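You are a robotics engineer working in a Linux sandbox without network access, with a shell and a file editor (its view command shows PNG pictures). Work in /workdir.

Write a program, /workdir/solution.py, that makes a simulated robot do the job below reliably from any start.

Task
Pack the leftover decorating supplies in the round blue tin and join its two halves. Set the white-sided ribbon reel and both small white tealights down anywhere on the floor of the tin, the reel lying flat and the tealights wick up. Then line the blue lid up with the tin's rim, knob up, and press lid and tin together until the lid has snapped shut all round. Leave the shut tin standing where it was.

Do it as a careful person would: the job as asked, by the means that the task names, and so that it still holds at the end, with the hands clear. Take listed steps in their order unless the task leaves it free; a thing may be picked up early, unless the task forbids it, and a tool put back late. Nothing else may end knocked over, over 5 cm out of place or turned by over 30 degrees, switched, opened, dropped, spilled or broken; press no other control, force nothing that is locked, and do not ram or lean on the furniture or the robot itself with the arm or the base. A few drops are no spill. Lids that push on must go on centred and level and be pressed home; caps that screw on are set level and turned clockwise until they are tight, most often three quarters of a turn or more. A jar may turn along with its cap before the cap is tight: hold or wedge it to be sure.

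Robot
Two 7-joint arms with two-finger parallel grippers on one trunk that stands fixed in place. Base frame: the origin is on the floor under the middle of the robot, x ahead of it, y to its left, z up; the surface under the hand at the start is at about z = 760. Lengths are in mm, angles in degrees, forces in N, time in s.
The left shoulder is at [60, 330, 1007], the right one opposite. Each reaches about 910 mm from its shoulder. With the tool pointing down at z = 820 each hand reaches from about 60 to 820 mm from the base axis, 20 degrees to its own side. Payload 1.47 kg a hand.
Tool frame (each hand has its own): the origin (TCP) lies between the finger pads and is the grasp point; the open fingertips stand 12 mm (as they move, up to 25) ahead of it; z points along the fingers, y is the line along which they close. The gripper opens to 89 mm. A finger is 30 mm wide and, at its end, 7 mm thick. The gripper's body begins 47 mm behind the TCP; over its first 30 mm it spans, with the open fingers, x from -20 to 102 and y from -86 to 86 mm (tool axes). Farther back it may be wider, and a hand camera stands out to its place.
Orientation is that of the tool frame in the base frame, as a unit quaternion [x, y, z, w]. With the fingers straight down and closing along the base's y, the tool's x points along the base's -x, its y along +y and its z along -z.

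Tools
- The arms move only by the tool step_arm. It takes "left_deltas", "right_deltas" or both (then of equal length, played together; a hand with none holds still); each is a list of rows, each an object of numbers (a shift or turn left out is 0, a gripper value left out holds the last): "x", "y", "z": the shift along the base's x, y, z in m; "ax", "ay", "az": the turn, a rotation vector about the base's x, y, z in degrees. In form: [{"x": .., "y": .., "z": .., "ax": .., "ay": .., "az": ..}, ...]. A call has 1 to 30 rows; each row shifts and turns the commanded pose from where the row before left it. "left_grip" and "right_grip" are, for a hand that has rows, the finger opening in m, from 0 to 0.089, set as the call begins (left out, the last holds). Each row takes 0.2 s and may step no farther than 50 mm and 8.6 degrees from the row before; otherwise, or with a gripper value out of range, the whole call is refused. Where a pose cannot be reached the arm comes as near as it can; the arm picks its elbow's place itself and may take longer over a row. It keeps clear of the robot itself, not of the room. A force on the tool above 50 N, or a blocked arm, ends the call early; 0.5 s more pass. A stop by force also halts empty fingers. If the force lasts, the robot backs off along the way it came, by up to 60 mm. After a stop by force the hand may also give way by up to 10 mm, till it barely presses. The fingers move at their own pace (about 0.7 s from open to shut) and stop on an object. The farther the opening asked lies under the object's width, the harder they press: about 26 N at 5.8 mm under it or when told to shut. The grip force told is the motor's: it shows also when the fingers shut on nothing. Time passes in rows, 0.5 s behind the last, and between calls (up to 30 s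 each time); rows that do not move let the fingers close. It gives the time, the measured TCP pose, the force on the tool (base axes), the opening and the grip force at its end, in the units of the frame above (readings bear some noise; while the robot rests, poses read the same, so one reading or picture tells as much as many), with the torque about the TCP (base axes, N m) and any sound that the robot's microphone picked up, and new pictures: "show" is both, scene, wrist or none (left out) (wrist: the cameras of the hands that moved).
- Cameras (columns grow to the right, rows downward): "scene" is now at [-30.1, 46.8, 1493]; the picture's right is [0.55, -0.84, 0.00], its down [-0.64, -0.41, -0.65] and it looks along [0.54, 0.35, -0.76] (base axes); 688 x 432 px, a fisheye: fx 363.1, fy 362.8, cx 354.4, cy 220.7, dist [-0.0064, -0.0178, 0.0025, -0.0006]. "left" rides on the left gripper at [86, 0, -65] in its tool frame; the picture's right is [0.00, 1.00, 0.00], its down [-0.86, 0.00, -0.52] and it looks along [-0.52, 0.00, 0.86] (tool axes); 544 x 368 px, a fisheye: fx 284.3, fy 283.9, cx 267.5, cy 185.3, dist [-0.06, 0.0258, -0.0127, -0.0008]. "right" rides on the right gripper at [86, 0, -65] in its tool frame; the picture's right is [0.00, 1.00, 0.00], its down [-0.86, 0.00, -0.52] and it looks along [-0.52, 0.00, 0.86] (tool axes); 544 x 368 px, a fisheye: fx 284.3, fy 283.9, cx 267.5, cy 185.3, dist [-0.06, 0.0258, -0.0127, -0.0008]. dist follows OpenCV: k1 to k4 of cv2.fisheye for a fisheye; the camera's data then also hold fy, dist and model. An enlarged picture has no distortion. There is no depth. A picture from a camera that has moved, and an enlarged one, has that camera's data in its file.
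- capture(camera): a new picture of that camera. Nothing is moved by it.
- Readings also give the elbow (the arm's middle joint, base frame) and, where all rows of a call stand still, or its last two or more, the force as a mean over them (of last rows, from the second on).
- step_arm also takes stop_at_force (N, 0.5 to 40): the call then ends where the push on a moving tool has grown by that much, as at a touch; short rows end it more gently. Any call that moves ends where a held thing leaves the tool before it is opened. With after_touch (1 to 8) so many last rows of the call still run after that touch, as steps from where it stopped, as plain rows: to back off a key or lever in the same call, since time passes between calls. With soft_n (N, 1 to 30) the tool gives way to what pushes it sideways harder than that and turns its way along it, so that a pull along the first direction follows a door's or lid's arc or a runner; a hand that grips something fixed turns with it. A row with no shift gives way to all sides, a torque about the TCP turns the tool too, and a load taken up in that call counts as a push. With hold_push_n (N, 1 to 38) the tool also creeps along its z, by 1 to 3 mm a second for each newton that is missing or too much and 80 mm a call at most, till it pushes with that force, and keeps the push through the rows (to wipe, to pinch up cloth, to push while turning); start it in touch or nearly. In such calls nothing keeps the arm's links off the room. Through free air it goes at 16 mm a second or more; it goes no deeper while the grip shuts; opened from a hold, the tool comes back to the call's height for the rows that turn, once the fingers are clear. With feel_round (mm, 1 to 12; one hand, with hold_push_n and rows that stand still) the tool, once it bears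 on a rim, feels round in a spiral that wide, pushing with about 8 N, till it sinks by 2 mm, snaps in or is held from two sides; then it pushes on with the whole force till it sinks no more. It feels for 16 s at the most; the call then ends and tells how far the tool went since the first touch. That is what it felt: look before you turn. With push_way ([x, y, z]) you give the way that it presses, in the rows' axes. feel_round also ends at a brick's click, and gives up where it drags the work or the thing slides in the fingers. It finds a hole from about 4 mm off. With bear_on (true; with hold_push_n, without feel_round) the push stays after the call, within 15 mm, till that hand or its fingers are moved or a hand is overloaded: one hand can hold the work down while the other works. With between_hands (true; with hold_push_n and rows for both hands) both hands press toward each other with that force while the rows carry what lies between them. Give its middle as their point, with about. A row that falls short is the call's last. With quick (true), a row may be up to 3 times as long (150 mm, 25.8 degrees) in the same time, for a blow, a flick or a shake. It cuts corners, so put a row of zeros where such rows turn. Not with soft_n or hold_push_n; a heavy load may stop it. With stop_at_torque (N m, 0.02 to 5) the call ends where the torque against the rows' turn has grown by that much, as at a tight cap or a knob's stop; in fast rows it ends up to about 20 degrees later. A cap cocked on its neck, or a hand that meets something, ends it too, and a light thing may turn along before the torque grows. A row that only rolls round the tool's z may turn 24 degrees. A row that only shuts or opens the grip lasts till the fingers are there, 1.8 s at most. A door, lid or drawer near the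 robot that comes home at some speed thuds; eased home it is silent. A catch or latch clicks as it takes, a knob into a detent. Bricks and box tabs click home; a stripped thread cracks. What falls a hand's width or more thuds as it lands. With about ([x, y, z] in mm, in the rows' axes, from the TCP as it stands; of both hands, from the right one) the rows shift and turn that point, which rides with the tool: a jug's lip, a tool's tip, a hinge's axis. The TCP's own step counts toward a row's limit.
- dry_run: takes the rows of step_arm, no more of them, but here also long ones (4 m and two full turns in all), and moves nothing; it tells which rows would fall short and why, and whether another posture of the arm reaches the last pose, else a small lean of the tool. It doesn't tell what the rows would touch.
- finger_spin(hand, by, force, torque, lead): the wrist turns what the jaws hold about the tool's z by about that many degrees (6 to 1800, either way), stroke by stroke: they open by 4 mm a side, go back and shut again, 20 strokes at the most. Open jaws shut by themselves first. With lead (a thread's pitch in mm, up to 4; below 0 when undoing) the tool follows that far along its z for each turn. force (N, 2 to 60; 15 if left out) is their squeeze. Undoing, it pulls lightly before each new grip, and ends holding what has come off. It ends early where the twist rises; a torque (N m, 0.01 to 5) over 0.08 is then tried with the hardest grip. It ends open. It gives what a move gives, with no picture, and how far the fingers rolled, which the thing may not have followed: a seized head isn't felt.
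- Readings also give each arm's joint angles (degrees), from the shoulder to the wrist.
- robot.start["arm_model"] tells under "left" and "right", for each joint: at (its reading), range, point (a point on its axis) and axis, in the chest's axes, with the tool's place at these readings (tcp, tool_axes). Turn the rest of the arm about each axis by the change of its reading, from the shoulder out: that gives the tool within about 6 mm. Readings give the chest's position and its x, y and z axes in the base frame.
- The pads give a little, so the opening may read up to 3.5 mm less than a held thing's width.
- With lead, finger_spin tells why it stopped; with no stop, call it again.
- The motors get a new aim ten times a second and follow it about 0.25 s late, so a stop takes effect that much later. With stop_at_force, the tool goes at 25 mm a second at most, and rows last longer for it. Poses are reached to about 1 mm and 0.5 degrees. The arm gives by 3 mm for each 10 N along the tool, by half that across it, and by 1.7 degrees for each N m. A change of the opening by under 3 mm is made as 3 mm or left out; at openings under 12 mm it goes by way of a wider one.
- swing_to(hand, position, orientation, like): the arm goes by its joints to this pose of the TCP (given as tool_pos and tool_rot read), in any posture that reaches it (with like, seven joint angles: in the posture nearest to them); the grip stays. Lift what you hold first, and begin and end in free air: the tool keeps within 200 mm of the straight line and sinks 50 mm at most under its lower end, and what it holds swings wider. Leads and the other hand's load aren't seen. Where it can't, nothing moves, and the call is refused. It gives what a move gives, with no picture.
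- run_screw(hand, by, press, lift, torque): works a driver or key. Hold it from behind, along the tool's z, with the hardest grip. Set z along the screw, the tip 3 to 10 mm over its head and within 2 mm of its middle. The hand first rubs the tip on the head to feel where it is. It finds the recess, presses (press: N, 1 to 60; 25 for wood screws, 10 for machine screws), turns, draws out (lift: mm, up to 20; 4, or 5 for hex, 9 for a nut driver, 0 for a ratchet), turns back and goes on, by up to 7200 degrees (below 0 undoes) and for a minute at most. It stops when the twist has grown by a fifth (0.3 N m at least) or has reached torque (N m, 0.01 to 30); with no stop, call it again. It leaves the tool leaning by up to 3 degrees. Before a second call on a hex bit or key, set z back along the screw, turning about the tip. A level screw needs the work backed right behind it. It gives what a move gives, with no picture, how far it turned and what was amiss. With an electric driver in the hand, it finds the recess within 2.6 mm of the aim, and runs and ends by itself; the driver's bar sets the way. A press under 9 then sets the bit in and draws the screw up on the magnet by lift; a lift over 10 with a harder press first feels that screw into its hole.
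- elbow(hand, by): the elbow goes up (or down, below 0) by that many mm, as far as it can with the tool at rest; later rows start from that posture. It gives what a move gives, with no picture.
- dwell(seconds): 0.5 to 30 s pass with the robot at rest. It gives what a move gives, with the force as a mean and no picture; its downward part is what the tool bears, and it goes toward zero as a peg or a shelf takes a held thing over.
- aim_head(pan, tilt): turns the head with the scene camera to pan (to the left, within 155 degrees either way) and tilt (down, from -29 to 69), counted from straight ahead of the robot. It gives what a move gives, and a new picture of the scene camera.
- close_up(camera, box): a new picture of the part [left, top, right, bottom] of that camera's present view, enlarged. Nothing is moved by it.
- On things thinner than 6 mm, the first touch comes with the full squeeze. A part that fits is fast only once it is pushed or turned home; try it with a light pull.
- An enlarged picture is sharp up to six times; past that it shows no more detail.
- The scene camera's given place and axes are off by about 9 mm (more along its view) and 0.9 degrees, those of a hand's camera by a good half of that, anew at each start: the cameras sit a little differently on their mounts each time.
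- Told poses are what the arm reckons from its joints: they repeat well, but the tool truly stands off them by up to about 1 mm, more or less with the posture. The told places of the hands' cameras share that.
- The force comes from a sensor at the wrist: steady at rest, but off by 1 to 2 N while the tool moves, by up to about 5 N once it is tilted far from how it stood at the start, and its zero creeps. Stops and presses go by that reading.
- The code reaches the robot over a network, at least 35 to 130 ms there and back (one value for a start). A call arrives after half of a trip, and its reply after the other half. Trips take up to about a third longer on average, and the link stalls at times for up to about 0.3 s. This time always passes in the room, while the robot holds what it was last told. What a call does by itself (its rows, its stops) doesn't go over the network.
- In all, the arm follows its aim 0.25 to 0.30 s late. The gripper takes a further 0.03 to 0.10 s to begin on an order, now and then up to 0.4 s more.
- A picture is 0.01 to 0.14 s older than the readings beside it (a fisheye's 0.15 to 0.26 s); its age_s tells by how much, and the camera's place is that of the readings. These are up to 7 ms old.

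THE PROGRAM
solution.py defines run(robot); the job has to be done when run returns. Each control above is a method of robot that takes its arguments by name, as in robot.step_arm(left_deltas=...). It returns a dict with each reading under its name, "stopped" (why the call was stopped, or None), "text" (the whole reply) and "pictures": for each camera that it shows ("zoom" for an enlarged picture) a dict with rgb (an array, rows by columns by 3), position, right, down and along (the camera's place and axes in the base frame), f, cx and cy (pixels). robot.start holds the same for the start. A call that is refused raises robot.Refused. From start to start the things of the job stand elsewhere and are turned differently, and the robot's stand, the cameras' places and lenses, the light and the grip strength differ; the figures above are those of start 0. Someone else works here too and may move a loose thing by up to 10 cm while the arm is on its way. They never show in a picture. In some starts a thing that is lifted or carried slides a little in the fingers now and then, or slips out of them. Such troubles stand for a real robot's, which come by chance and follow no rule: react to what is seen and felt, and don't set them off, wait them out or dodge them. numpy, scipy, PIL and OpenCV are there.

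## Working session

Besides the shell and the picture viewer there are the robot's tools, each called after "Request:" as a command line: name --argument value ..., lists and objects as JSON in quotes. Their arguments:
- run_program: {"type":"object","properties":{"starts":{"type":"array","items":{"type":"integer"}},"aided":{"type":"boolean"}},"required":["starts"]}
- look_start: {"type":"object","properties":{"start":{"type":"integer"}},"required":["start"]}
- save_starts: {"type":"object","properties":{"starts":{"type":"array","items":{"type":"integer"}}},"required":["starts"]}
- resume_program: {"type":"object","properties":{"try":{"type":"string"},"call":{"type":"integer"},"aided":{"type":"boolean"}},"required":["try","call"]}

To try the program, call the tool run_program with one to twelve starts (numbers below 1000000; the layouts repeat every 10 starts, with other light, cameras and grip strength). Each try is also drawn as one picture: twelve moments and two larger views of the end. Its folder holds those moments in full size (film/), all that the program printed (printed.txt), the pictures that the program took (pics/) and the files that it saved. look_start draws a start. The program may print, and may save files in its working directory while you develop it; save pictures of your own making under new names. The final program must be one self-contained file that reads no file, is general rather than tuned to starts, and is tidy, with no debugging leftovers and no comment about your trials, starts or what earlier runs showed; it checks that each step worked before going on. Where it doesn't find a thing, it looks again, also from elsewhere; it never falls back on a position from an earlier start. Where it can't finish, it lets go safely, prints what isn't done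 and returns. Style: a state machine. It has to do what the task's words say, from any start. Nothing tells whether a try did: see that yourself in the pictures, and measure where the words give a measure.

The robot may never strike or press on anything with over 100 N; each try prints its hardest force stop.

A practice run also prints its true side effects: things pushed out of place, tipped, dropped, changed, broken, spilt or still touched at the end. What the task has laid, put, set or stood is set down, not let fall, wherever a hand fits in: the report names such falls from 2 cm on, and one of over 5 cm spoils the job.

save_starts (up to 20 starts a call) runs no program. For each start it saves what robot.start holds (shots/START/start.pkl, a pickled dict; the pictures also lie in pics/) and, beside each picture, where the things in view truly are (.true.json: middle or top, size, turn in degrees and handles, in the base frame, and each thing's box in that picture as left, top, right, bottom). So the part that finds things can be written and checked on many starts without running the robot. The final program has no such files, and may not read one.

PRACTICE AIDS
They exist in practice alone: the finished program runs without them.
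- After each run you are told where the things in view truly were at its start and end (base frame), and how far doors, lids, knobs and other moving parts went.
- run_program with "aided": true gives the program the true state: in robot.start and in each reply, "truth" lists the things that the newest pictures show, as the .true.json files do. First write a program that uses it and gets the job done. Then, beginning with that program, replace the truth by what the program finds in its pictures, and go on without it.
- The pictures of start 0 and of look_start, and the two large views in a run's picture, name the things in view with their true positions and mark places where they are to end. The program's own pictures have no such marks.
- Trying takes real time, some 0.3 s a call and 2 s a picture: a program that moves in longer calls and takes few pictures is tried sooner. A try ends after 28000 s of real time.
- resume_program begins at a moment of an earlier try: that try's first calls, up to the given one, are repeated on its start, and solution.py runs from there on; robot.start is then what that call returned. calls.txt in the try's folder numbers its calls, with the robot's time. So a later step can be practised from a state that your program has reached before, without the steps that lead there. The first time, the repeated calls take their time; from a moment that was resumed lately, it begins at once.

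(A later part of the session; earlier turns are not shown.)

```bash
cd /workdir && cat src/c_job.py; cat src/dev.py; cat build.sh; cat rp.py; cat ed.py
```

```text
# ---------------------------------------------------------------- planning

WORK_AREA = np.array([520.0, 0.0]), 620.0
LOOKOUTS = ((430.0, 230.0), (520.0, 40.0), (590.0, 330.0), (400.0, 500.0), (280.0, 170.0))
ENTRY = 110.0  # how far back from a grasp the hand lines up
FAR_AWAY = np.zeros((1, 3))


def outline_points(sightings):
    """Obstacle points for things that were seen."""
    rings = [circle(seen.centre, seen.shape.radius * share, 6.0) for seen in sightings
             for share in ((1.0,) if seen.shape is TIN else (0.3, 0.65, 1.0))]
    return np.concatenate([FAR_AWAY, *rings])


def plan_grasp(arm, shape, foot, obstacles, blocked):
    """The pose for gripping a thing that keeps the hand farthest from the things round it."""
    def merit(pose):
        gap = clearance(pose, shape.grip.opening, obstacles)
        tried = sum(abs((pose[3] - yaw + 90) % 180 - 90) < 20 for yaw in blocked)
        return min(gap, 15.0) - 0.015 * abs(pose[3] - arm.yaw(foot)) - 0.4 * abs(pose[5]) - 15 * tried

    pitches = (0.0,) if shape is LID else (0.0, -8.0, 8.0, -15.0, 15.0)
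    poses = [grip_pose(shape, foot, arm.yaw(foot, turn), pitch)
             for turn in np.arange(EASY_TURN, 201.0, 6.0) for pitch in pitches]
    poses = [pose for pose in poses if arm.reaches(pose) and arm.reaches(backed(pose, ENTRY))]
    if not poses:
        raise Trouble(f"the {shape.name} is out of reach")
    return max(poses, key=merit)


def plan_spot(arm, shape, pitch, tin, contents):
    """The foot and the yaw for setting a thing down in the tin, leaving room for what is still to come."""
    obstacles = outline_points([tin, *contents])
    turns = np.arange(EASY_TURN, 200.0, 15.0)
    distances = (27.0,) if shape is REEL and not contents else np.arange(0, TIN.radius - shape.radius - 4, 6.0)
    feet = np.concatenate([circle(at_height(tin.centre, TIN_FLOOR), distance, 10.0) for distance in distances])
    room = TIN.radius - 1 - shape.radius - apart(feet, tin.centre)
    for other in contents:
        room = np.minimum(room, apart(feet, other.centre) - shape.radius - other.shape.radius)
    feet, room = feet[room > 1], room[room > 1]
    if not len(feet):
        raise Trouble(f"there is no room for the {shape.name} in the tin")
    gaps = np.array([[clearance(grip_pose(shape, foot, arm.yaw(foot, turn), pitch), shape.grip.opening, obstacles)
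                      for turn in turns] for foot in feet])
    merits = np.minimum(gaps, room[:, None]) - 0.01 * turns
    merit = merits.max(axis=1)
    if shape is TEALIGHT and not any(other.shape is TEALIGHT for other in contents):
        between = (apart(feet[:, None], feet) - 2 * shape.radius) / 2
        merit = np.minimum(merit, np.minimum(merit, between).max(axis=1)) + 0.01 * merit
    best = np.argmax(merit)
    return feet[best], arm.yaw(feet[best], turns[np.argmax(merits[best])])


def carry_height(shape, start, end, obstacles):
    """The height of a carried thing's underside that clears the tin's rim and whatever is on the way."""
    way = np.linspace(start[:2], end[:2], 40)
    near = cKDTree(way).query(obstacles[:, :2])[0] < shape.radius + 20
    return obstacles[near, 2].max(initial=TIN_RIM) + 13


# ---------------------------------------------------------------- the job

class Job:
    """The state machine: each state is a method that returns the next state."""

    MOST_TROUBLES = 16

    def __init__(self, robot):
        self.robot = robot
        self.arms = [Arm(robot, "left"), Arm(robot, "right")]
        self.tin_place = None
        self.tin = None
        self.tin_seen_by = None
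        self.contents = []
        self.wanted = None
        self.target = None
        self.obstacles = FAR_AWAY
        self.taken_at = None
        self.misses = []
        self.blocked = []
        self.shut = False

    def run(self):
        state, troubles = self.find_tin, 0
        while state and troubles < self.MOST_TROUBLES:
            try:
                state = state()
            except (Trouble, self.robot.Refused) as trouble:
                print(f"{state.__name__}: {trouble}")
                troubles += 1
                state = self.recover
        self.finish()

    # States

    def find_tin(self):
        for arm in self.arms:
            arm.park()
        self.tin_place = self.search_for(TIN)
        self.use(self.nearer_arm(self.tin_place))
        return self.inspect

    def inspect(self):
        """Sees what the tin holds and picks the next thing: the reel, the tealights, the lid."""
        self.look_in_tin()
        packed = [thing.shape for thing in self.contents]
        self.wanted = REEL if REEL not in packed else TEALIGHT if packed.count(TEALIGHT) < 2 else LID
        return self.search

    def search(self):
        guess = self.search_for(self.wanted)
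        self.use(self.nearer_arm(guess))
        if self.tin_seen_by is not self.arm:
            self.look_in_tin()
        self.target = at_height(guess, TABLE)
        return self.survey

    def survey(self):
        """Finds the thing from above and maps what stands round it."""
        arm, shape = self.arm, self.wanted
        guess = self.target
        arm.move(self.survey_pose(guess, -10.0, 0.0), opening=89.0)
        found = self.outside_tin(find(arm.look(), shape, guess, 130.0, support=0.65))
        if not found:
            self.misses.append((shape, guess))
            raise Trouble(f"no {shape.name} is to be seen near {guess[:2].round()}")
        self.target = at_height(min((seen.centre for seen in found), key=lambda at: apart(at, guess)), TABLE)
        views = []
        for ahead, aside in ((-60.0, 0.0), (-20.0, 45.0), (20.0, 0.0), (-20.0, -45.0)):
            arm.move(self.survey_pose(self.target, ahead, aside))
            views.append(arm.look())
        if not find(views[-1], shape, self.target, 4.0, support=0.5):
            print(f"the {shape.name} has been moved")
            return self.survey
        points = raised_points(views, self.target)
        own = (apart(points, self.target) < shape.radius + 13) & (points[:, 2] < TABLE + shape.height + 6)
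        own |= apart(points, self.target) < shape.radius + 4
        self.obstacles = np.concatenate([points[~own], outline_points([self.tin])])
        return self.pick

    def pick(self):
        arm, shape, foot = self.arm, self.wanted, self.target
        blocked = [yaw for place, yaw in self.blocked if apart(place, foot) < 10]
        pose = plan_grasp(arm, shape, foot, self.obstacles, blocked)
        arm.move(backed(pose, ENTRY), opening=shape.grip.opening)
        touched = arm.feel(backed(pose, 38.0), 5.0)
        if not touched:
            found = find(arm.look(), shape, foot, 6.0, support=0.5)
            if not found:
                print(f"the {shape.name} has been moved")
                arm.rise()
                return self.survey
            pose = shifted(pose, *(found[0].centre - foot)[:2])
            arm.move(backed(pose, 38.0), within=1.0)
            touched = arm.feel(pose) and np.linalg.norm((arm.pose - pose)[:3]) > 3.0
        if touched:
            self.blocked.append((foot, pose[3]))
            raise Trouble(f"the hand touched something on its way to the {shape.name}")
        arm.grasp(shape)
        self.taken_at = arm.pose
        print(f"took the {shape.name} at {foot[:2].round()}")
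        return self.line_up if shape is LID else self.set_down

    def set_down(self):
        arm, shape = self.arm, self.wanted
        pitch = self.taken_at[5]
        foot, yaw = plan_spot(arm, shape, pitch, self.tin, self.contents)
        pose = grip_pose(shape, foot, yaw, pitch)
        self.carry_over(pose, foot[2])
        if not find(arm.look(), TIN, self.tin_place, 4.0, support=0.3):
            raise Trouble("the tin is not where it was")
        if not (arm.feel(shifted(pose, z=10.0), 4.0) or arm.feel(shifted(pose, z=-6.0), 1.5)):
            raise Trouble(f"the {shape.name} found no floor")
        if arm.pose[2] > pose[2] + 12:
            raise Trouble(f"the {shape.name} met something above the tin's floor")
        arm.release()
        arm.rise(880.0)
        print(f"set the {shape.name} down at {foot[:2].round()}")
        return self.inspect

    def line_up(self):
        """Brings the lid over the tin and lowers it till it rests on the rim all round."""
        arm = self.arm
        seat = arm.over(self.tin_place, self.taken_at[2] + LID_SEAT - TABLE)
        self.carry_over(seat, LID_SEAT)
        for _ in range(3):
            hover = shifted(seat, z=24.0)
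            arm.move(hover, 10.0)
            view = arm.look()
            foot = LID_SEAT + arm.pose[2] - seat[2]
            found = find(view, LID, arm.pose, 12.0, foot, support=0.45)
            if not found:
                raise Trouble("the lid has shifted in the fingers")
            seat[:2] = (self.tin_place - found[0].centre + arm.pose[:3])[:2]
            arm.move(shifted(seat, z=17.0), 4.0, within=0.6)
            if arm.feel(shifted(seat, z=-6.0), 1.0) and arm.pose[2] < seat[2] + 2.5:
                return self.press
            print(f"the lid stopped {arm.pose[2] - seat[2]:.1f} mm over its seat")
        raise Trouble("the lid does not go onto the rim")

    def press(self):
        """Presses the lid home by its knob; the fingers open before they rise, so as not to pull on it."""
        arm = self.arm
        arm.play([{}] * 15, hold_push_n=22.0, soft_n=2.0)
        if arm.sounds[-1:] != ["snap"]:
            arm.play([{}] * 15, hold_push_n=36.0, soft_n=2.0)
        if arm.sounds[-1:] != ["snap"]:
            raise Trouble("the lid did not snap")
        arm.play([{}] * 10, hold_push_n=3.0, soft_n=2.0)
        arm.release()
        arm.rise(880.0)
        return self.check

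    def check(self):
        arm = self.arm
        arm.move(arm.over(self.tin_place, 880.0), opening=89.0)
        found = find(arm.look(), LID, self.tin_place, 8.0, LID_SEAT - 1)
        if arm.sounds[-1:] != ["snap"] or not found:
            raise Trouble("the lid is not shut")
        self.shut = True
        return None

    def recover(self):
        self.let_go()
        return self.inspect if self.tin_place is not None else self.find_tin

    # Steps that the states share

    def nearer_arm(self, point):
        return min(self.arms, key=lambda arm: apart(arm.shoulder, point))

    def use(self, arm):
        """Makes room for an arm to work."""
        for other in self.arms:
            if other is not arm:
                other.park()
        self.arm = arm

    def outside_tin(self, sightings):
        return [seen for seen in sightings
                if self.tin_place is None or apart(seen.centre, self.tin_place) > TIN.radius]

    def lookouts(self):
        """Views of the table from one place after another."""
        for arm in self.arms:
            arm.park()
        for pan in (0.0, 25.0, -25.0):
            yield View(self.robot.aim_head(pan=pan, tilt=52.0)["pictures"]["scene"])
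        for x, y in LOOKOUTS:
            for arm in self.arms:
                self.use(arm)
                arm.move(arm.over((x, y * arm.sign), 1020.0), opening=89.0)
                yield arm.look()

    def search_for(self, shape):
        for view in self.lookouts():
            for seen in self.outside_tin(find(view, shape, *WORK_AREA, support=0.8 if shape is TEALIGHT else 0.6)):
                missed = sum(kind is shape and apart(place, seen.centre) < 40 for kind, place in self.misses)
                if missed < 2 and apart(self.nearer_arm(seen.centre).shoulder, seen.centre) < 830:
                    return seen.centre
        raise Trouble(f"no {shape.name} was found")

    def survey_pose(self, point, ahead, aside):
        arm = self.arm
        bearing = arm.bearing(point)
        distance = min(apart(arm.shoulder, point), 650.0) + ahead
        place = arm.shoulder[:2] + distance * heading(bearing) + aside * heading(bearing + 90)
        return np.array([*place, TRAVEL, arm.yaw(point), 0.0, 0.0])

    def sight_tin(self, z, turn=EASY_TURN, aside=0.0):
        """Looks at the tin from above and notes its place."""
        arm = self.arm
        arm.move(arm.over(self.tin_place[:2] + [0.0, aside], z, turn), opening=89.0)
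        found = find(arm.look(), TIN, self.tin_place, 130.0)
        if not found:
            self.tin_place = None
            raise Trouble("the tin is not to be seen")
        self.tin_place = found[0].centre
        return found[0]

    def calibrate(self):
        """Finds how the hand's camera really sits, from the tin's rim seen at several heights and turns."""
        arm = self.arm
        sightings = [self.sight_tin(*stand) for stand in
                     ((1000.0, 20.0, 60.0), (900.0, 190.0), (930.0, 105.0, -40.0), (875.0, 20.0))]
        mount, misfit = fit_mount(sightings)
        if misfit > 0.8:
            raise Trouble(f"the {arm.side} camera's views of the tin do not agree")
        arm.mount = mount

    def look_in_tin(self):
        arm = self.arm
        if arm.mount is None:
            self.calibrate()
        self.tin, self.tin_seen_by = self.sight_tin(875.0), arm
        self.contents = []
        for shape, most in ((REEL, 1), (TEALIGHT, 2)):
            free = TIN.radius - shape.radius + 2
            found = find(self.tin.view, shape, self.tin_place, free, TIN_FLOOR, pale_ground=True)
            found = [seen for seen in found if apart(seen.centre, self.tin_place) < free and all(
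                apart(seen.centre, other.centre) > shape.radius + other.shape.radius - 4 for other in self.contents)]
            self.contents += [seen for seen in found if shape is REEL or arm.sees_wick(seen)][:most]

    def carry_over(self, pose, foot):
        """Lifts the held thing and carries it to over a pose in which its underside is at height `foot`."""
        arm = self.arm
        height = carry_height(arm.held, self.target, pose, self.obstacles)
        arm.rise(self.taken_at[2] + height - TABLE)
        arm.move(shifted(pose, z=height - foot), 20.0, within=1.2)

    def let_go(self):
        """Puts what the hand still holds back where it came from, and draws the hand clear."""
        arm = self.arm
        if arm.held:
            height = carry_height(arm.held, self.target, arm.pose, self.obstacles)
            over = backed(self.taken_at, height - TABLE)
            arm.rise(over[2])
            arm.move(over, 20.0)
            if not arm.feel(backed(self.taken_at, 10.0), 4.0):
                arm.feel(backed(self.taken_at, -6.0), 1.5)
            arm.release()
        elif self.wanted and arm.width < self.wanted.grip.opening - 3:
            arm.set_fingers(self.wanted.grip.opening)
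        arm.rise()

    def finish(self):
        for step in (self.let_go, self.arms[0].park, self.arms[1].park):
            try:
                step()
            except (Trouble, self.robot.Refused) as trouble:
                print(f"{step.__name__}: {trouble}")
        if self.shut:
            print("Done: the reel and both tealights are in the tin, and its lid has snapped shut.")
            return
        packed = [thing.shape for thing in self.contents]
        print(f"Not done: {1 - packed.count(REEL)} reel and {2 - packed.count(TEALIGHT)} tealights "
              "are still to be packed, and the lid is not shut.")


def run(robot):
    Job(robot).run()


class Logged:
    def __init__(s, r):
        s.r = r; s.start = r.start; s.Refused = r.Refused; s.n = 0; s.f = open('log.txt', 'w')
    def __getattr__(s, name):
        def f(**k):
            import sys
            s.n += 1
            fr = sys._getframe(1); st = []
            while fr and len(st) < 7:
                st.append(fr.f_code.co_name); fr = fr.f_back
            st = [x for x in st if x not in ('play', 'glide', 'run', '<module>', '<listcomp>')][:3]
            L = getattr(s.r, name)(**k)
            h = 'left' if 'left_deltas' in k or k.get('hand') == 'left' else 'right' if 'right_deltas' in k or k.get('hand') == 'right' else None
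            o = f"{s.n} {L.get('time')} {'<'.join(st)}"
            if h: o += f" {h[0]} {L[h+'_tool_pos']} F{L[h+'_ft_force']} w{L[h+'_grip_width']} g{L[h+'_grip_force']}"
            if L.get('heard'): o += f" HEARD {L['heard']}"
            if L.get('stopped'): o += ' STOP ' + L['stopped'].split('): ')[-1][:30]
            if L.get('pictures') and 'truth' in L:
                o += ' || ' + ' '.join(f"{t['name'][-4:]}{[int(c) for c in t['centre']]}{'T%d' % t['tilt'] if t.get('tilt') else ''}" for t in L['truth'] if t['name'] in ('ribbon reel', 'craft tin', 'lid', 'tealight') and 'centre' in t)
            s.f.write(o + '\n'); s.f.flush()
            return L
        return f


def run(robot):
    Job(Logged(robot)).run()
cat src/a_vision.py src/b_arm.py src/c_job.py > solution.py
[ "$1" = dev ] && cat src/dev.py >> solution.py
python -c "import solution" && wc -l solution.py
import sys,glob,json,os,numpy as np,cv2
from solution import *
from mont import mont
def pic(path):
    p=json.load(open(path[:-4]+'.json')); p['rgb']=cv2.imread(path)[...,::-1].copy(); return p
def pics(run): return sorted(glob.glob(f'runs/{run}/pics/*.png'))
def mount(run,side):
    F=[f for f in pics(run) if side in f and '000_' not in f]
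    for i in range(len(F)-3):
        P=[pic(f) for f in F[i:i+4]]
        if all(abs(p['position'][2]-65-z)<5 for p,z in zip(P,(1000,900,930,875))):
            c=np.array(P[3]['position'])+86*np.array([*P[3]['along'][:2],0])/np.hypot(*P[3]['along'][:2])
            S=[find(View(p),TIN,c,40)[0] for p in P]
            return fit_mount(S)[0]
def draw(s,im,scale=1,z=None):
    v=s.view
    for p in v.project(v.on_plane(s.rays,s.centre[2])): cv2.circle(im,tuple(((p+.5)*scale*16-8).astype(int)),14,(0,0,255),-1,cv2.LINE_AA,4)
def sheet(run,sel=None,cols=6,scale=.5,out='v/a.png'):
    ims=[]
    for f in pics(run):
        n=int(os.path.basename(f)[:3])
        if sel is None or n in sel:
            im=cv2.resize(cv2.imread(f),(544,368)); cv2.putText(im,os.path.basename(f)[:5],(5,30),0,1,(0,255,0),2); ims.append(im)
    mont(ims,cols,out,scale)
if __name__=='__main__':
    a=sys.argv
    sel=eval(a[2]) if len(a)>2 else None
    sheet(a[1],sel,int(a[3]) if len(a)>3 else 6,float(a[4]) if len(a)>4 else .5)
def sub(f,a,b):
    s=open(f).read(); assert s.count(a)==1,(a,s.count(a)); open(f,'w').write(s.replace(a,b))
V,A,J='src/a_vision.py','src/b_arm.py','src/c_job.py'
```

```bash
cd /workdir && ls runs | tail -12; ls runs/014_start1; cat runs/014_start1/printed.txt; grep -n "" runs/014_start1/log.txt | cut -d: -f2- | tail -75 | cut -c1-230
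```

```text
008_start7
008_start8
008_start9
009_start0
010_start0
011_start0
012_start0
013_start0
014_start0
014_start1
014_start2
014_start3
calls.txt
film
film.png
log.txt
pics
printed.txt
solution.py
took the reel at [331. 281.]
set the reel down at [429. 102.]
took the tealight at [515. 331.]
set the tealight down at [492. 118.]
took the tealight at [584. -82.]
set the tealight down at [477.  61.]
took the lid at [ 459. -139.]
line_up: the lid has shifted in the fingers
took the lid at [ 460. -139.]
line_up: the lid has shifted in the fingers
took the lid at [ 460. -138.]
Done: the reel and both tealights are in the tin, and its lid has snapped shut.
152 269.1 look<sight_tin<look_in_tin r [457.0, 97.5, 875.2] F[0.0, -0.2, 0.2] w88.8 g0.0 || reel[429, 102, 775] ight[492, 119, 772] ight[478, 59, 772]  tin[456, 97, 785] lid[460, -139, 777]
153 None sees_wick<look_in_tin<inspect || reel[429, 102, 775] ight[492, 119, 772] ight[478, 59, 772]  tin[456, 97, 785] lid[460, -139, 777]
154 None sees_wick<look_in_tin<inspect || reel[429, 102, 775] ight[492, 119, 772] ight[478, 59, 772]  tin[456, 97, 785] lid[460, -139, 777]
155 270.6 rise<park<lookouts r [456.4, 97.7, 929.8] F[-0.3, 0.1, 0.1] w88.8 g0.2
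156 272.6 park<lookouts<search_for r [329.6, -420.0, 1000.2] F[-0.2, -0.1, 0.5] w88.8 g0.1
157 273.7 lookouts<search_for<search || reel[429, 102, 775] ight[492, 119, 772] ight[478, 59, 772]  tin[456, 97, 785] lid[460, -139, 777]
158 277.4 move<survey r [455.7, -129.7, 930.1] F[0.0, -0.3, 0.3] w88.8 g0.0
159 279.0 look<survey<_run_code r [455.6, -129.6, 930.1] F[0.0, -0.2, 0.4] w88.8 g0.1 || reel[429, 102, 775] ight[492, 119, 772] ight[478, 59, 772]  tin[456, 97, 785] lid[460, -139, 777]
160 280.2 move<survey r [405.6, -164.7, 929.6] F[0.0, -0.1, 0.3] w88.8 g0.0
161 281.0 look<survey<_run_code r [405.8, -164.4, 929.7] F[-0.1, -0.1, 0.3] w88.8 g0.1 || reel[429, 102, 775] ight[492, 119, 772] ight[478, 59, 772]  tin[456, 97, 785] lid[460, -139, 777]
162 282.0 move<survey r [422.8, -107.0, 930.0] F[0.0, -0.2, 0.4] w88.8 g0.1
163 282.8 look<survey<_run_code r [422.6, -106.9, 930.0] F[0.0, -0.1, 0.4] w88.8 g0.1 || reel[429, 102, 775] ight[492, 119, 772] ight[478, 59, 772]  tin[456, 97, 785] lid[460, -139, 777]
164 283.8 move<survey r [478.0, -130.4, 929.9] F[0.1, 0.1, 0.3] w88.8 g0.1
165 284.6 look<survey<_run_code r [477.5, -130.5, 929.9] F[0.1, -0.1, 0.3] w88.8 g0.1 || reel[429, 102, 775] ight[492, 119, 772] ight[478, 59, 772]  tin[456, 97, 785] lid[460, -139, 777]
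166 285.8 move<survey r [461.3, -189.0, 929.9] F[-0.1, -0.2, 0.2] w88.8 g0.1
167 286.6 look<survey<_run_code r [461.4, -188.6, 929.9] F[-0.1, 0.0, 0.3] w88.8 g0.2 || reel[429, 102, 775] ight[492, 119, 772] ight[478, 59, 772]  tin[456, 97, 785] lid[460, -139, 777]
168 289.8 move<pick r [460.1, -139.0, 916.1] F[0.3, -0.4, 0.4] w44.9 g0.1
169 293.4 feel<pick r [459.1, -138.9, 844.1] F[0.0, -0.1, 0.3] w44.9 g0.0
170 294.2 look<pick<_run_code r [459.4, -138.7, 844.6] F[0.0, -0.1, 0.5] w44.9 g0.1 || reel[429, 102, 775] ight[492, 119, 772] ight[478, 59, 772]  tin[456, 97, 785] lid[460, -139, 777]
171 295.0 move<pick r [459.7, -138.4, 843.3] F[0.1, 0.2, 0.2] w44.9 g0.0
172 295.8 move<pick r [459.7, -139.6, 845.0] F[0.0, 0.0, 0.3] w44.9 g0.0
173 296.7 move<pick r [459.5, -138.5, 843.5] F[0.0, 0.0, 0.4] w44.9 g0.0
174 301.1 feel<pick r [459.6, -138.9, 805.8] F[0.1, -0.1, 0.4] w44.9 g0.0
175 302.9 set_fingers<grasp<pick r [459.4, -139.0, 805.7] F[-0.4, -0.6, 1.2] w21.1 g27.9
176 303.9 grasp<pick<_run_code r [459.4, -139.0, 805.7] F[-0.3, 0.1, 0.8] w21.1 g27.7
177 305.3 rise<carry_over<line_up r [459.1, -139.1, 868.9] F[0.2, -0.1, -0.9] w21.1 g28.0
178 308.3 move<carry_over<line_up r [456.5, 97.5, 868.8] F[0.1, 0.0, -0.9] w20.5 g28.2
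179 309.1 move<line_up r [456.6, 97.4, 866.4] F[0.0, -0.2, -0.8] w20.5 g27.5
180 309.9 look<line_up<_run_code r [456.6, 97.2, 866.3] F[0.0, -0.3, -0.8] w20.5 g28.2 || reel[429, 102, 775] ight[492, 119, 772] ight[478, 59, 772]  tin[456, 97, 785] lid[456, 99, 835]T3
181 312.9 move<let_go<recover r [458.7, -139.5, 868.8] F[-0.2, 0.1, -0.8] w20.5 g28.1
182 316.3 feel<let_go<recover r [460.2, -139.4, 815.8] F[0.1, -0.1, -0.6] w20.5 g28.5
183 317.6 feel<let_go<recover r [460.3, -139.4, 813.0] F[-0.1, 0.1, 0.4] w20.5 g28.0 STOP the force on the tool changed 
184 319.4 set_fingers<release<let_go r [460.3, -139.4, 813.0] F[-0.1, -0.2, 0.4] w45.5 g0.0
185 320.3 release<let_go<recover r [460.3, -139.4, 813.0] F[-0.1, -0.2, 0.3] w45.5 g0.2
186 322.1 rise<let_go<recover r [460.0, -138.8, 930.7] F[-0.2, -0.3, 0.1] w45.5 g0.1
187 324.1 move<sight_tin<look_in_tin r [456.5, 97.2, 874.4] F[0.2, -0.3, 0.7] w88.8 g0.0
188 324.9 look<sight_tin<look_in_tin r [455.9, 96.6, 874.3] F[-0.2, -0.1, 0.4] w88.8 g0.0 || reel[429, 102, 775] ight[492, 119, 772] ight[478, 59, 772]  tin[456, 97, 785] lid[461, -138, 777]
189 None sees_wick<look_in_tin<inspect || reel[429, 102, 775] ight[492, 119, 772] ight[478, 59, 772]  tin[456, 97, 785] lid[461, -138, 777]
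190 None sees_wick<look_in_tin<inspect || reel[429, 102, 775] ight[492, 119, 772] ight[478, 59, 772]  tin[456, 97, 785] lid[461, -138, 777]
191 326.4 rise<park<lookouts r [455.7, 96.4, 929.7] F[0.0, -0.2, 0.2] w88.8 g0.1
192 328.5 park<lookouts<search_for r [329.5, -420.3, 999.6] F[0.0, -0.2, 0.3] w88.8 g0.0
193 329.6 lookouts<search_for<search || reel[429, 102, 775] ight[492, 119, 772] ight[478, 59, 772]  tin[456, 97, 785] lid[461, -138, 777]
194 332.7 move<survey r [456.1, -126.9, 929.7] F[0.1, -0.3, 0.5] w88.8 g0.0
195 333.5 look<survey<_run_code r [456.1, -127.0, 929.8] F[0.0, -0.3, 0.4] w88.8 g0.1 || reel[429, 102, 775] ight[492, 119, 772] ight[478, 59, 772]  tin[456, 97, 785] lid[461, -138, 777]
196 334.5 move<survey r [405.7, -163.8, 929.8] F[-0.2, -0.2, 0.2] w88.8 g0.1
197 335.3 look<survey<_run_code r [406.0, -163.8, 930.0] F[-0.1, -0.2, 0.4] w88.8 g0.1 || reel[429, 102, 775] ight[492, 119, 772] ight[478, 59, 772]  tin[456, 97, 785] lid[461, -138, 777]
198 336.3 move<survey r [423.3, -105.4, 930.2] F[-0.1, -0.2, 0.4] w88.8 g0.1
199 337.1 look<survey<_run_code r [423.2, -105.9, 930.3] F[-0.2, -0.2, 0.4] w88.8 g0.1 || reel[429, 102, 775] ight[492, 119, 772] ight[478, 59, 772]  tin[456, 97, 785] lid[461, -138, 777]
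200 338.1 move<survey r [477.9, -129.2, 930.5] F[0.2, 0.1, 0.5] w88.8 g0.0
201 338.9 look<survey<_run_code r [478.0, -129.6, 930.2] F[0.0, -0.1, 0.5] w88.8 g0.1 || reel[429, 102, 775] ight[492, 119, 772] ight[478, 59, 772]  tin[456, 97, 785] lid[461, -138, 777]
202 339.9 move<survey r [461.5, -187.4, 929.9] F[-0.2, -0.3, 0.2] w88.8 g0.1
203 340.8 look<survey<_run_code r [461.7, -187.1, 929.8] F[0.0, -0.2, 0.3] w88.8 g0.0 || reel[429, 102, 775] ight[492, 119, 772] ight[478, 59, 772]  tin[456, 97, 785] lid[461, -138, 777]
204 344.1 move<pick r [460.0, -138.2, 916.2] F[-0.2, -0.2, 0.5] w44.9 g0.1
205 347.7 feel<pick r [459.8, -137.7, 843.5] F[-0.1, -0.1, 0.4] w44.9 g0.0
206 348.5 look<pick<_run_code r [459.9, -137.6, 843.9] F[-0.2, -0.1, 0.4] w44.9 g0.1 || reel[429, 102, 775] ight[492, 119, 772] ight[478, 59, 772]  tin[456, 97, 785] lid[461, -138, 777]
207 349.4 move<pick r [459.8, -138.7, 844.0] F[-0.3, -0.1, 0.4] w44.9 g0.0
208 353.8 feel<pick r [460.0, -138.5, 806.1] F[-0.2, -0.3, 0.4] w44.9 g0.0
209 355.6 set_fingers<grasp<pick r [460.1, -138.4, 806.2] F[-0.4, -0.4, 0.4] w21.1 g28.0
210 356.6 grasp<pick<_run_code r [460.1, -138.4, 806.2] F[-0.3, -0.5, 0.6] w21.1 g27.6
211 358.0 rise<carry_over<line_up r [460.3, -138.2, 869.2] F[-0.1, -0.2, -0.5] w21.1 g27.6
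212 361.0 move<carry_over<line_up r [456.8, 96.6, 868.4] F[-0.1, -0.1, -0.7] w21.1 g27.7
213 361.8 move<line_up r [456.7, 98.0, 868.2] F[-0.1, -0.3, -0.6] w21.1 g27.4
214 362.6 look<line_up<_run_code r [456.7, 97.7, 868.0] F[-0.1, -0.4, -0.5] w21.1 g28.2 || reel[429, 102, 775] ight[492, 119, 772] ight[478, 59, 772]  tin[456, 97, 785] lid[457, 98, 839]
215 363.6 move<line_up r [455.9, 95.8, 859.3] F[-0.2, -0.3, -0.5] w21.1 g28.1
216 364.4 move<line_up r [455.7, 96.5, 860.3] F[-0.3, -0.3, -0.6] w21.1 g27.8
217 369.1 feel<line_up r [455.4, 96.7, 843.4] F[0.1, 0.0, 0.8] w21.1 g28.2 STOP the force on the tool changed 
218 372.7 press<_run_code<_run_module_as_main r [455.6, 96.2, 841.9] F[-1.1, -2.1, 22.2] w21.1 g28.1 HEARD snap
219 375.3 press<_run_code<_run_module_as_main r [454.4, 94.8, 842.3] F[0.5, 2.1, 2.6] w21.1 g28.4
220 376.9 set_fingers<release<press r [454.1, 94.4, 840.4] F[-0.1, -0.2, 0.6] w44.9 g0.1
221 377.7 release<press<_run_code r [454.0, 94.4, 840.4] F[-0.1, -0.1, 0.5] w44.9 g0.1
222 378.7 rise<press r [453.0, 93.6, 879.8] F[-0.1, 0.0, 0.5] w44.9 g0.0
223 380.1 move<check r [457.1, 97.2, 879.8] F[-0.2, -0.2, 0.3] w88.8 g0.1
224 380.9 look<check<_run_code r [457.1, 97.2, 879.9] F[-0.3, -0.3, 0.3] w88.8 g0.0 || reel[428, 101, 775] ight[490, 117, 772] ight[477, 58, 772]  tin[455, 96, 785] lid[455, 96, 813]
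225 382.1 rise<let_go<finish r [457.4, 97.8, 930.2] F[-0.2, -0.3, 0.4] w88.8 g0.0
226 384.9 park<finish<_run_code r [331.0, -420.0, 1000.2] F[0.0, -0.4, 0.4] w88.8 g0.1
```

```bash
cd /workdir && sed -n 138,151p runs/014_start1/log.txt | cut -c1-230; echo; cat runs/014_start2/printed.txt; grep -n -B8 -A10 "left the\|slipped" runs/014_start2/log.txt | cut -d: -f2- | cut -c1-230 | head -60
```

```text
138 243.8 feel<pick r [459.2, -139.9, 806.0] F[-0.1, 0.1, 0.3] w44.9 g0.0
139 245.6 set_fingers<grasp<pick r [459.2, -139.8, 806.2] F[-0.2, -0.1, 0.2] w20.8 g27.8
140 246.6 grasp<pick<_run_code r [459.2, -139.9, 806.2] F[0.0, -0.4, 0.7] w20.8 g28.0
141 248.0 rise<carry_over<line_up r [458.7, -140.0, 869.2] F[-0.1, -0.1, -0.9] w20.8 g27.7
142 251.0 move<carry_over<line_up r [456.5, 97.7, 869.0] F[-0.1, 0.0, -0.7] w20.5 g27.5
143 251.8 move<line_up r [456.6, 97.4, 867.4] F[-0.1, 0.0, -0.7] w20.5 g27.9
144 252.6 look<line_up<_run_code r [456.7, 97.6, 867.5] F[-0.1, 0.0, -0.7] w20.5 g27.6 || reel[429, 102, 775] ight[492, 119, 772] ight[478, 59, 772]  tin[456, 97, 785] lid[457, 97, 837]T4
145 255.6 move<let_go<recover r [459.1, -140.8, 868.3] F[-0.1, 0.0, -0.8] w20.5 g28.1
146 259.0 feel<let_go<recover r [459.5, -139.4, 816.8] F[-0.2, 0.0, -0.7] w20.5 g27.6
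147 260.5 feel<let_go<recover r [459.4, -139.3, 813.2] F[0.1, 0.4, -0.4] w20.5 g27.7 STOP the force on the tool changed 
148 262.1 set_fingers<release<let_go r [459.4, -139.3, 813.2] F[0.1, 0.1, 0.2] w45.2 g0.1
149 262.9 release<let_go<recover r [459.4, -139.3, 813.2] F[0.1, 0.1, 0.2] w45.2 g0.1
150 264.7 rise<let_go<recover r [458.8, -139.8, 930.4] F[0.1, 0.0, 0.2] w45.2 g0.1
151 267.5 move<sight_tin<look_in_tin r [457.0, 97.5, 875.2] F[0.0, -0.2, 0.2] w88.8 g0.0

took the reel at [538. 423.]
set the reel down at [520.  91.]
took the tealight at [ 647. -118.]
set_down: the tealight slipped out of the fingers
took the tealight at [ 627. -109.]
set the tealight down at [454.  80.]
took the tealight at [455. 243.]
set the tealight down at [484. 149.]
took the lid at [ 508. -142.]
Done: the reel and both tealights are in the tin, and its lid has snapped shut.
68-68 116.6 move<pick r [628.4, -117.8, 898.2] F[-0.1, 0.2, -0.1] w49.9 g0.0
69-69 120.2 feel<pick r [639.4, -118.4, 825.2] F[0.1, 0.1, 0.0] w49.9 g0.0
70-70 121.0 look<pick<_run_code r [639.5, -118.3, 825.7] F[-0.1, 0.2, 0.1] w49.9 g0.1 || reel[521, 90, 775] ight[456, 243, 768] ight[649, -117, 768]  tin[494, 95, 785] lid[510, -140, 777]
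71-71 121.8 move<pick r [637.5, -118.1, 827.0] F[0.3, -0.1, -0.2] w49.9 g0.1
72-72 126.3 feel<pick r [644.2, -117.1, 790.1] F[0.2, 0.3, 0.5] w49.9 g0.0
73-73 127.9 set_fingers<grasp<pick r [643.1, -117.5, 788.8] F[0.2, -0.4, 0.2] w37.7 g24.5
74-74 128.9 grasp<pick<_run_code r [643.1, -117.5, 788.8] F[0.2, -0.1, 0.1] w37.7 g24.3
75-75 130.5 rise<carry_over<set_down r [634.3, -117.0, 854.1] F[0.2, 0.0, 0.1] w37.7 g24.5
76 131.7 move<carry_over<set_down r [606.1, -90.0, 853.8] F[0.1, -0.5, 0.1] w30.7 g0.0 STOP the held thing left the tool; 
77-77 133.1 move<carry_over<set_down
78-78 135.1 set_fingers<let_go<recover r [606.0, -89.6, 853.9] F[0.0, -0.2, -0.3] w49.9 g0.1
79-79 136.4 rise<let_go<recover r [596.7, -84.9, 929.4] F[0.1, -0.1, 0.1] w49.9 g0.1
80-80 138.5 move<sight_tin<look_in_tin r [492.9, 94.3, 874.5] F[0.1, 0.0, 0.3] w88.8 g0.1
81-81 139.3 look<sight_tin<look_in_tin r [493.0, 94.0, 874.5] F[0.0, 0.1, 0.3] w88.8 g0.0 || reel[521, 90, 775] ight[456, 243, 768] ight[629, -108, 768]  tin[494, 95, 785] lid[510, -140, 777]
82-82 140.6 rise<park<lookouts r [492.2, 93.8, 930.1] F[0.2, 0.4, 0.4] w88.8 g0.1
83-83 143.5 park<lookouts<search_for r [331.0, -419.8, 1000.0] F[0.2, -0.1, 0.2] w88.8 g0.1
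84-84 144.5 lookouts<search_for<search || reel[521, 90, 775] ight[456, 243, 768] ight[629, -108, 768]  tin[494, 95, 785] lid[510, -140, 777]
85-85 149.4 move<survey r [638.9, -113.0, 930.5] F[0.1, -0.4, 0.4] w88.8 g0.0
86-86 150.9 look<survey<_run_code r [637.7, -111.6, 929.7] F[0.1, 0.0, 0.1] w88.8 g0.0 || reel[521, 90, 775] ight[456, 243, 768] ight[629, -108, 768]  tin[494, 95, 785] lid[510, -140, 777]
```

Request:
run_program --starts '[4,5,6,7,8,9]' --aided true

```text
start 4: the program did not end by itself; ended at 24055 s after 23800 calls; force stops 0; side effects: none; picture: runs/015_start4/film.png
truly, at the start (base frame, mm): ribbon reel middle [441.0, 322.0, 771.0], turned 176.0 degrees; craft tin top [563.0, 24.0, 764.0], turned 63.0 degrees; tealight middle [600.0, 249.0, 768.0], turned 177.0 degrees; tealight middle [728.0, 36.0, 768.0], turned -86.0 degrees; craft tin middle [563.0, 24.0, 785.0], turned 63.0 degrees; lid middle [560.0, -190.0, 777.0], turned -90.0 degrees; tripod leg middle [737.0, -232.0, 786.0], turned to -0.0 degrees (shut 0.0, open 62.0); table tripod middle [764.0, -166.0, 827.0], turned 8.0 degrees; tripod leg middle [721.0, -109.0, 786.0], turned to -0.0 degrees (shut 0.0, open 62.0); tripod leg middle [836.0, -156.0, 786.0], turned to -0.0 degrees (shut 0.0, open 62.0)
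truly, at the end (base frame, mm): ribbon reel middle [537.0, 29.0, 775.0], turned -28.0 degrees; craft tin top [563.0, 24.0, 764.0], turned 63.0 degrees; tealight middle [600.0, 45.0, 772.0], turned -169.0 degrees; tealight middle [590.0, -22.0, 772.0], turned -74.0 degrees; craft tin middle [563.0, 24.0, 785.0], turned 63.0 degrees; lid middle [560.0, -190.0, 777.0], turned -90.0 degrees; tripod leg middle [721.0, -109.0, 786.0], turned to -0.0 degrees (shut 0.0, open 62.0); tripod leg middle [737.0, -232.0, 786.0], turned to -0.0 degrees (shut 0.0, open 62.0); table tripod middle [764.0, -166.0, 827.0], turned 8.0 degrees; tripod leg middle [836.0, -156.0, 786.0], turned to -0.0 degrees (shut 0.0, open 62.0); tall vase middle [894.0, 47.0, 873.0], turned -90.0 degrees
truly, parts that move: tripod leg turns from 0 (shut) to 62 (open) degrees: -0 at the start, -0 to -0 on the way, -0 at the end; tripod leg turns from 0 (shut) to 62 (open) degrees: -0 at the start, -0 to -0 on the way, -0 at the end; tripod leg turns from 0 (shut) to 62 (open) degrees: -0 at the start, -0 to -0 on the way, -0 at the end; tripod leg turns from 0 (shut) to 62 (open) degrees: -0 at the start, -0 to -0 on the way, -0 at the end
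 has been moved
the lid has been moved
the lid has been moved
the lid has been moved
the lid has been moved
the lid has been moved
the lid has been moved
the lid has been moved
the lid has been moved
the lid has been moved
the lid has been moved
the lid has been moved
the lid has been moved
the lid has been moved
the lid has been moved
the lid has been moved
the lid has been moved
the lid has been moved
the lid has been moved
the lid has been moved
the lid has been moved
the lid has been moved
the lid has been moved
the lid has been moved
the lid has been moved
the lid has been moved
the lid has been moved
the lid has been moved
the lid has been moved
the lid has been moved
the lid has been moved
the lid has been moved
the lid has been moved
the lid has been moved
the lid has been moved
the lid has been moved
the lid has been moved
the lid has been moved
the lid has been moved
the lid has been moved
the lid has been moved
the lid has been moved
the lid has been moved
the lid has been moved
the lid has been moved
the lid has been moved
the lid has been moved
the lid has been moved
the lid has been moved
the lid has been moved
the lid has been moved
the lid has been moved
the lid has been moved
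the lid has been moved
the lid has been moved
the lid has been moved
the lid has been moved
the lid has been moved
the lid has been moved
the lid has been moved
the lid has been moved
the lid has been moved
the lid has been moved
the lid has been moved
the lid has been moved
the lid has been moved
the lid has been moved
the lid has been moved
the lid has been moved
the lid has been moved
the lid has been moved
the lid has been moved
the lid has been moved
the lid has been moved
the lid has been moved
the lid has been moved
the lid has been moved
the lid has been moved
the lid has been moved
the lid has been moved
the lid has been moved
the lid has been moved
the lid has been moved
the lid has been moved
the lid has been moved
the lid has been moved
the lid has been moved
the lid has been moved
the lid has been moved
the lid has been moved
the lid has been moved
the lid has been moved
the lid has been moved
the lid has been moved
the lid has been moved
the lid has been moved
the lid has been moved
the lid has been moved
the lid has been moved
the lid has been moved
the lid has been moved
the lid has been moved
the lid has been moved
the lid has been moved
the lid has been moved
the lid has been moved
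the lid has been moved
the lid has been moved
the lid has been moved

start 5: the program ran to its end; ended at 550 s after 266 calls; force stops 0; side effects: none; picture: runs/015_start5/film.png
truly, at the start (base frame, mm): ribbon reel middle [496.0, 182.0, 771.0], turned 92.0 degrees; craft tin top [449.0, -17.0, 764.0], turned 37.0 degrees; tealight middle [372.0, 259.0, 768.0], turned 13.0 degrees; tealight middle [636.0, 69.0, 768.0], turned -10.0 degrees; craft tin middle [449.0, -17.0, 785.0], turned 37.0 degrees; lid middle [510.0, -240.0, 777.0], turned -90.0 degrees; tripod leg middle [671.0, -159.0, 786.0], turned to -0.0 degrees (shut 0.0, open 62.0); table tripod middle [714.0, -216.0, 827.0], turned 8.0 degrees; tripod leg middle [687.0, -282.0, 786.0], turned to -0.0 degrees (shut 0.0, open 62.0); tripod leg middle [786.0, -206.0, 786.0], turned to -0.0 degrees (shut 0.0, open 62.0)
truly, at the end (base frame, mm): ribbon reel middle [496.0, 182.0, 771.0], turned 92.0 degrees; craft tin top [449.0, -17.0, 764.0], turned 37.0 degrees; tealight middle [372.0, 259.0, 768.0], turned 13.0 degrees; tealight middle [636.0, 69.0, 768.0], turned -10.0 degrees; craft tin middle [449.0, -17.0, 785.0], turned 37.0 degrees; lid middle [510.0, -240.0, 777.0], turned -90.0 degrees; tripod leg middle [687.0, -282.0, 786.0], turned to -0.0 degrees (shut 0.0, open 62.0)
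truly, parts that move: tripod leg turns from 0 (shut) to 62 (open) degrees: -0 at the start, -0 to -0 on the way, -0 at the end; tripod leg turns from 0 (shut) to 62 (open) degrees: -0 at the start, -0 to -0 on the way, -0 at the end; tripod leg turns from 0 (shut) to 62 (open) degrees: -0 at the start, -0 to -0 on the way, -0 at the end; tripod leg turns from 0 (shut) to 62 (open) degrees: -0 at the start, -0 to -0 on the way, -0 at the end
search: the tin is not to be seen
search: the tin is not to be seen
search: the tin is not to be seen
search: the tin is not to be seen
search: the tin is not to be seen
search: the tin is not to be seen
search: the tin is not to be seen
search: the tin is not to be seen
search: the tin is not to be seen
search: the tin is not to be seen
search: the tin is not to be seen
search: the tin is not to be seen
search: the tin is not to be seen
search: the tin is not to be seen
search: the tin is not to be seen
search: the tin is not to be seen
Not done: 1 reel and 2 tealights are still to be packed, and the lid is not shut.

start 6: the program ran to its end; ended at 299 s after 172 calls; force stops 0; side effects: none; picture: runs/015_start6/film.png
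truly, at the start (base frame, mm): ribbon reel middle [466.0, 245.0, 771.0], turned -90.0 degrees; craft tin top [462.0, -18.0, 764.0], turned 36.0 degrees; tealight middle [571.0, 232.0, 768.0], turned -15.0 degrees; tealight middle [645.0, -249.0, 768.0], turned -164.0 degrees; craft tin middle [462.0, -18.0, 785.0], turned 36.0 degrees; lid middle [510.0, -240.0, 777.0], turned -90.0 degrees; tripod leg middle [671.0, -159.0, 786.0], turned to -0.0 degrees (shut 0.0, open 62.0); table tripod middle [714.0, -216.0, 827.0], turned 8.0 degrees; tripod leg middle [687.0, -282.0, 786.0], turned to -0.0 degrees (shut 0.0, open 62.0)
truly, at the end (base frame, mm): ribbon reel middle [486.0, -29.0, 775.0], turned -130.0 degrees; craft tin top [460.0, -20.0, 764.0], turned 36.0 degrees; tealight middle [421.0, -35.0, 772.0], turned -4.0 degrees; tealight middle [439.0, 16.0, 772.0], turned 140.0 degrees; craft tin middle [460.0, -20.0, 785.0], turned 36.0 degrees; tripod leg middle [687.0, -282.0, 786.0], turned to -0.0 degrees (shut 0.0, open 62.0)
truly, parts that move: tripod leg turns from 0 (shut) to 62 (open) degrees: -0 at the start, -0 to -0 on the way, -0 at the end; tripod leg turns from 0 (shut) to 62 (open) degrees: -0 at the start, -0 to -0 on the way, -0 at the end; tripod leg turns from 0 (shut) to 62 (open) degrees: -0 at the start, -0 to -0 on the way, -0 at the end; tripod leg turns from 0 (shut) to 62 (open) degrees: -0 at the start, -0 to -0 on the way, -0 at the end
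the reel has been moved
took the reel at [489. 321.]
set the reel down at [486. -27.]
took the tealight at [568. 232.]
set the tealight down at [421. -32.]
took the tealight at [ 643. -249.]
set the tealight down at [440.  19.]
took the lid at [ 509. -240.]
Done: the reel and both tealights are in the tin, and its lid has snapped shut.

start 7: the program ran to its end; ended at 271 s after 153 calls; force stops 0; side effects: none; picture: runs/015_start7/film.png
truly, at the start (base frame, mm): ribbon reel middle [485.0, 347.0, 771.0], turned -173.0 degrees; craft tin top [508.0, 22.0, 764.0], turned 2.0 degrees; tealight middle [599.0, 220.0, 768.0], turned -88.0 degrees; tealight middle [670.0, -50.0, 768.0], turned -90.0 degrees; craft tin middle [508.0, 22.0, 785.0], turned 2.0 degrees; lid middle [510.0, -190.0, 777.0], turned -90.0 degrees; tripod leg middle [671.0, -109.0, 786.0], turned to -0.0 degrees (shut 0.0, open 62.0); table tripod middle [714.0, -166.0, 827.0], turned 8.0 degrees; tripod leg middle [687.0, -232.0, 786.0], turned to -0.0 degrees (shut 0.0, open 62.0)
truly, at the end (base frame, mm): ribbon reel middle [481.0, 31.0, 775.0], turned 150.0 degrees; craft tin top [507.0, 21.0, 764.0], turned 2.0 degrees; tealight middle [548.0, 36.0, 772.0], turned -78.0 degrees; tealight middle [544.0, -20.0, 772.0], turned -4.0 degrees; craft tin middle [507.0, 21.0, 785.0], turned 2.0 degrees
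truly, parts that move: tripod leg turns from 0 (shut) to 62 (open) degrees: -0 at the start, -0 to -0 on the way, -0 at the end; tripod leg turns from 0 (shut) to 62 (open) degrees: -0 at the start, -0 to -0 on the way, -0 at the end; tripod leg turns from 0 (shut) to 62 (open) degrees: -0 at the start, -0 to -0 on the way, -0 at the end; tripod leg turns from 0 (shut) to 62 (open) degrees: -0 at the start, -0 to -0 on the way, -0 at the end
took the reel at [485. 347.]
set the reel down at [483.  32.]
took the tealight at [598. 220.]
set the tealight down at [548.  37.]
took the tealight at [669. -49.]
set the tealight down at [544. -19.]
took the lid at [ 510. -189.]
Done: the reel and both tealights are in the tin, and its lid has snapped shut.

start 8: the program ran to its end; ended at 262 s after 153 calls; force stops 0; side effects: none; picture: runs/015_start8/film.png
truly, at the start (base frame, mm): ribbon reel middle [500.0, 359.0, 771.0], turned -87.0 degrees; craft tin top [486.0, 11.0, 764.0], turned -89.0 degrees; tealight middle [546.0, 259.0, 768.0], turned 81.0 degrees; tealight middle [700.0, -269.0, 768.0], turned -91.0 degrees; craft tin middle [486.0, 11.0, 785.0], turned -89.0 degrees; lid middle [560.0, -240.0, 777.0], turned -90.0 degrees
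truly, at the end (base frame, mm): ribbon reel middle [511.0, 0.0, 775.0], turned 175.0 degrees; craft tin top [485.0, 10.0, 764.0], turned -89.0 degrees; tealight middle [443.0, 2.0, 772.0], turned 74.0 degrees; craft tin middle [485.0, 10.0, 785.0], turned -89.0 degrees
truly, parts that move: tripod leg turns from 0 (shut) to 62 (open) degrees: -0 at the start, -0 to -0 on the way, -0 at the end; tripod leg turns from 0 (shut) to 62 (open) degrees: -0 at the start, -0 to -0 on the way, -0 at the end; tripod leg turns from 0 (shut) to 62 (open) degrees: -0 at the start, -0 to -0 on the way, -0 at the end; tripod leg turns from 0 (shut) to 62 (open) degrees: -0 at the start, -0 to -0 on the way, -0 at the end
took the reel at [500. 359.]
set the reel down at [512.   1.]
took the tealight at [546. 259.]
set the tealight down at [445.   4.]
took the tealight at [ 698. -270.]
set the tealight down at [471.  50.]
took the lid at [ 559. -240.]
Done: the reel and both tealights are in the tin, and its lid has snapped shut.

start 9: the program ran to its end; ended at 277 s after 156 calls; force stops 0; side effects: none; picture: runs/015_start9/film.png
truly, at the start (base frame, mm): ribbon reel middle [359.0, 168.0, 771.0], turned 91.0 degrees; craft tin top [412.0, -18.0, 764.0], turned 106.0 degrees; tealight middle [475.0, 298.0, 768.0], turned 169.0 degrees; tealight middle [599.0, 79.0, 768.0], turned 12.0 degrees; craft tin middle [412.0, -18.0, 785.0], turned 106.0 degrees; lid middle [460.0, -240.0, 777.0], turned -90.0 degrees; tripod leg middle [621.0, -159.0, 786.0], turned to -0.0 degrees (shut 0.0, open 62.0); table tripod middle [664.0, -216.0, 827.0], turned 8.0 degrees; tripod leg middle [637.0, -282.0, 786.0], turned to -0.0 degrees (shut 0.0,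 open 62.0); polishing cloth middle [678.0, 383.0, 761.0], its own corners [[571.0, 480.0, 761.0], [579.0, 282.0, 761.0], [778.0, 290.0, 761.0], [770.0, 487.0, 761.0]], 100% lying open; tripod leg middle [736.0, -206.0, 786.0], turned to -0.0 degrees (shut 0.0, open 62.0)
truly, at the end (base frame, mm): ribbon reel middle [389.0, -7.0, 775.0], turned -100.0 degrees; craft tin top [412.0, -19.0, 764.0], turned 106.0 degrees; tealight middle [454.0, -12.0, 772.0], turned 162.0 degrees; tealight middle [404.0, -72.0, 772.0], turned 93.0 degrees; craft tin middle [412.0, -19.0, 785.0], turned 106.0 degrees; tripod leg middle [637.0, -282.0, 786.0], turned to -0.0 degrees (shut 0.0, open 62.0); polishing cloth middle [678.0, 383.0, 761.0], its own corners [[571.0, 480.0, 761.0], [579.0, 282.0, 761.0], [778.0, 290.0, 761.0], [770.0, 487.0, 761.0]], 100% lying open; table tripod middle [664.0, -216.0, 827.0], turned 8.0 degrees; tripod leg middle [621.0, -159.0, 786.0], turned to -0.0 degrees (shut 0.0, open 62.0)
truly, parts that move: tripod leg turns from 0 (shut) to 62 (open) degrees: -0 at the start, -0 to -0 on the way, -0 at the end; tripod leg turns from 0 (shut) to 62 (open) degrees: -0 at the start, -0 to -0 on the way, -0 at the end; tripod leg turns from 0 (shut) to 62 (open) degrees: -0 at the start, -0 to -0 on the way, -0 at the end; tripod leg turns from 0 (shut) to 62 (open) degrees: -0 at the start, -0 to -0 on the way, -0 at the end
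took the reel at [358. 167.]
set the reel down at [388.  -5.]
took the tealight at [474. 297.]
set the tealight down at [452. -12.]
took the tealight at [597.  78.]
set the tealight down at [401. -72.]
took the lid at [ 459. -241.]
Done: the reel and both tealights are in the tin, and its lid has snapped shut.
```

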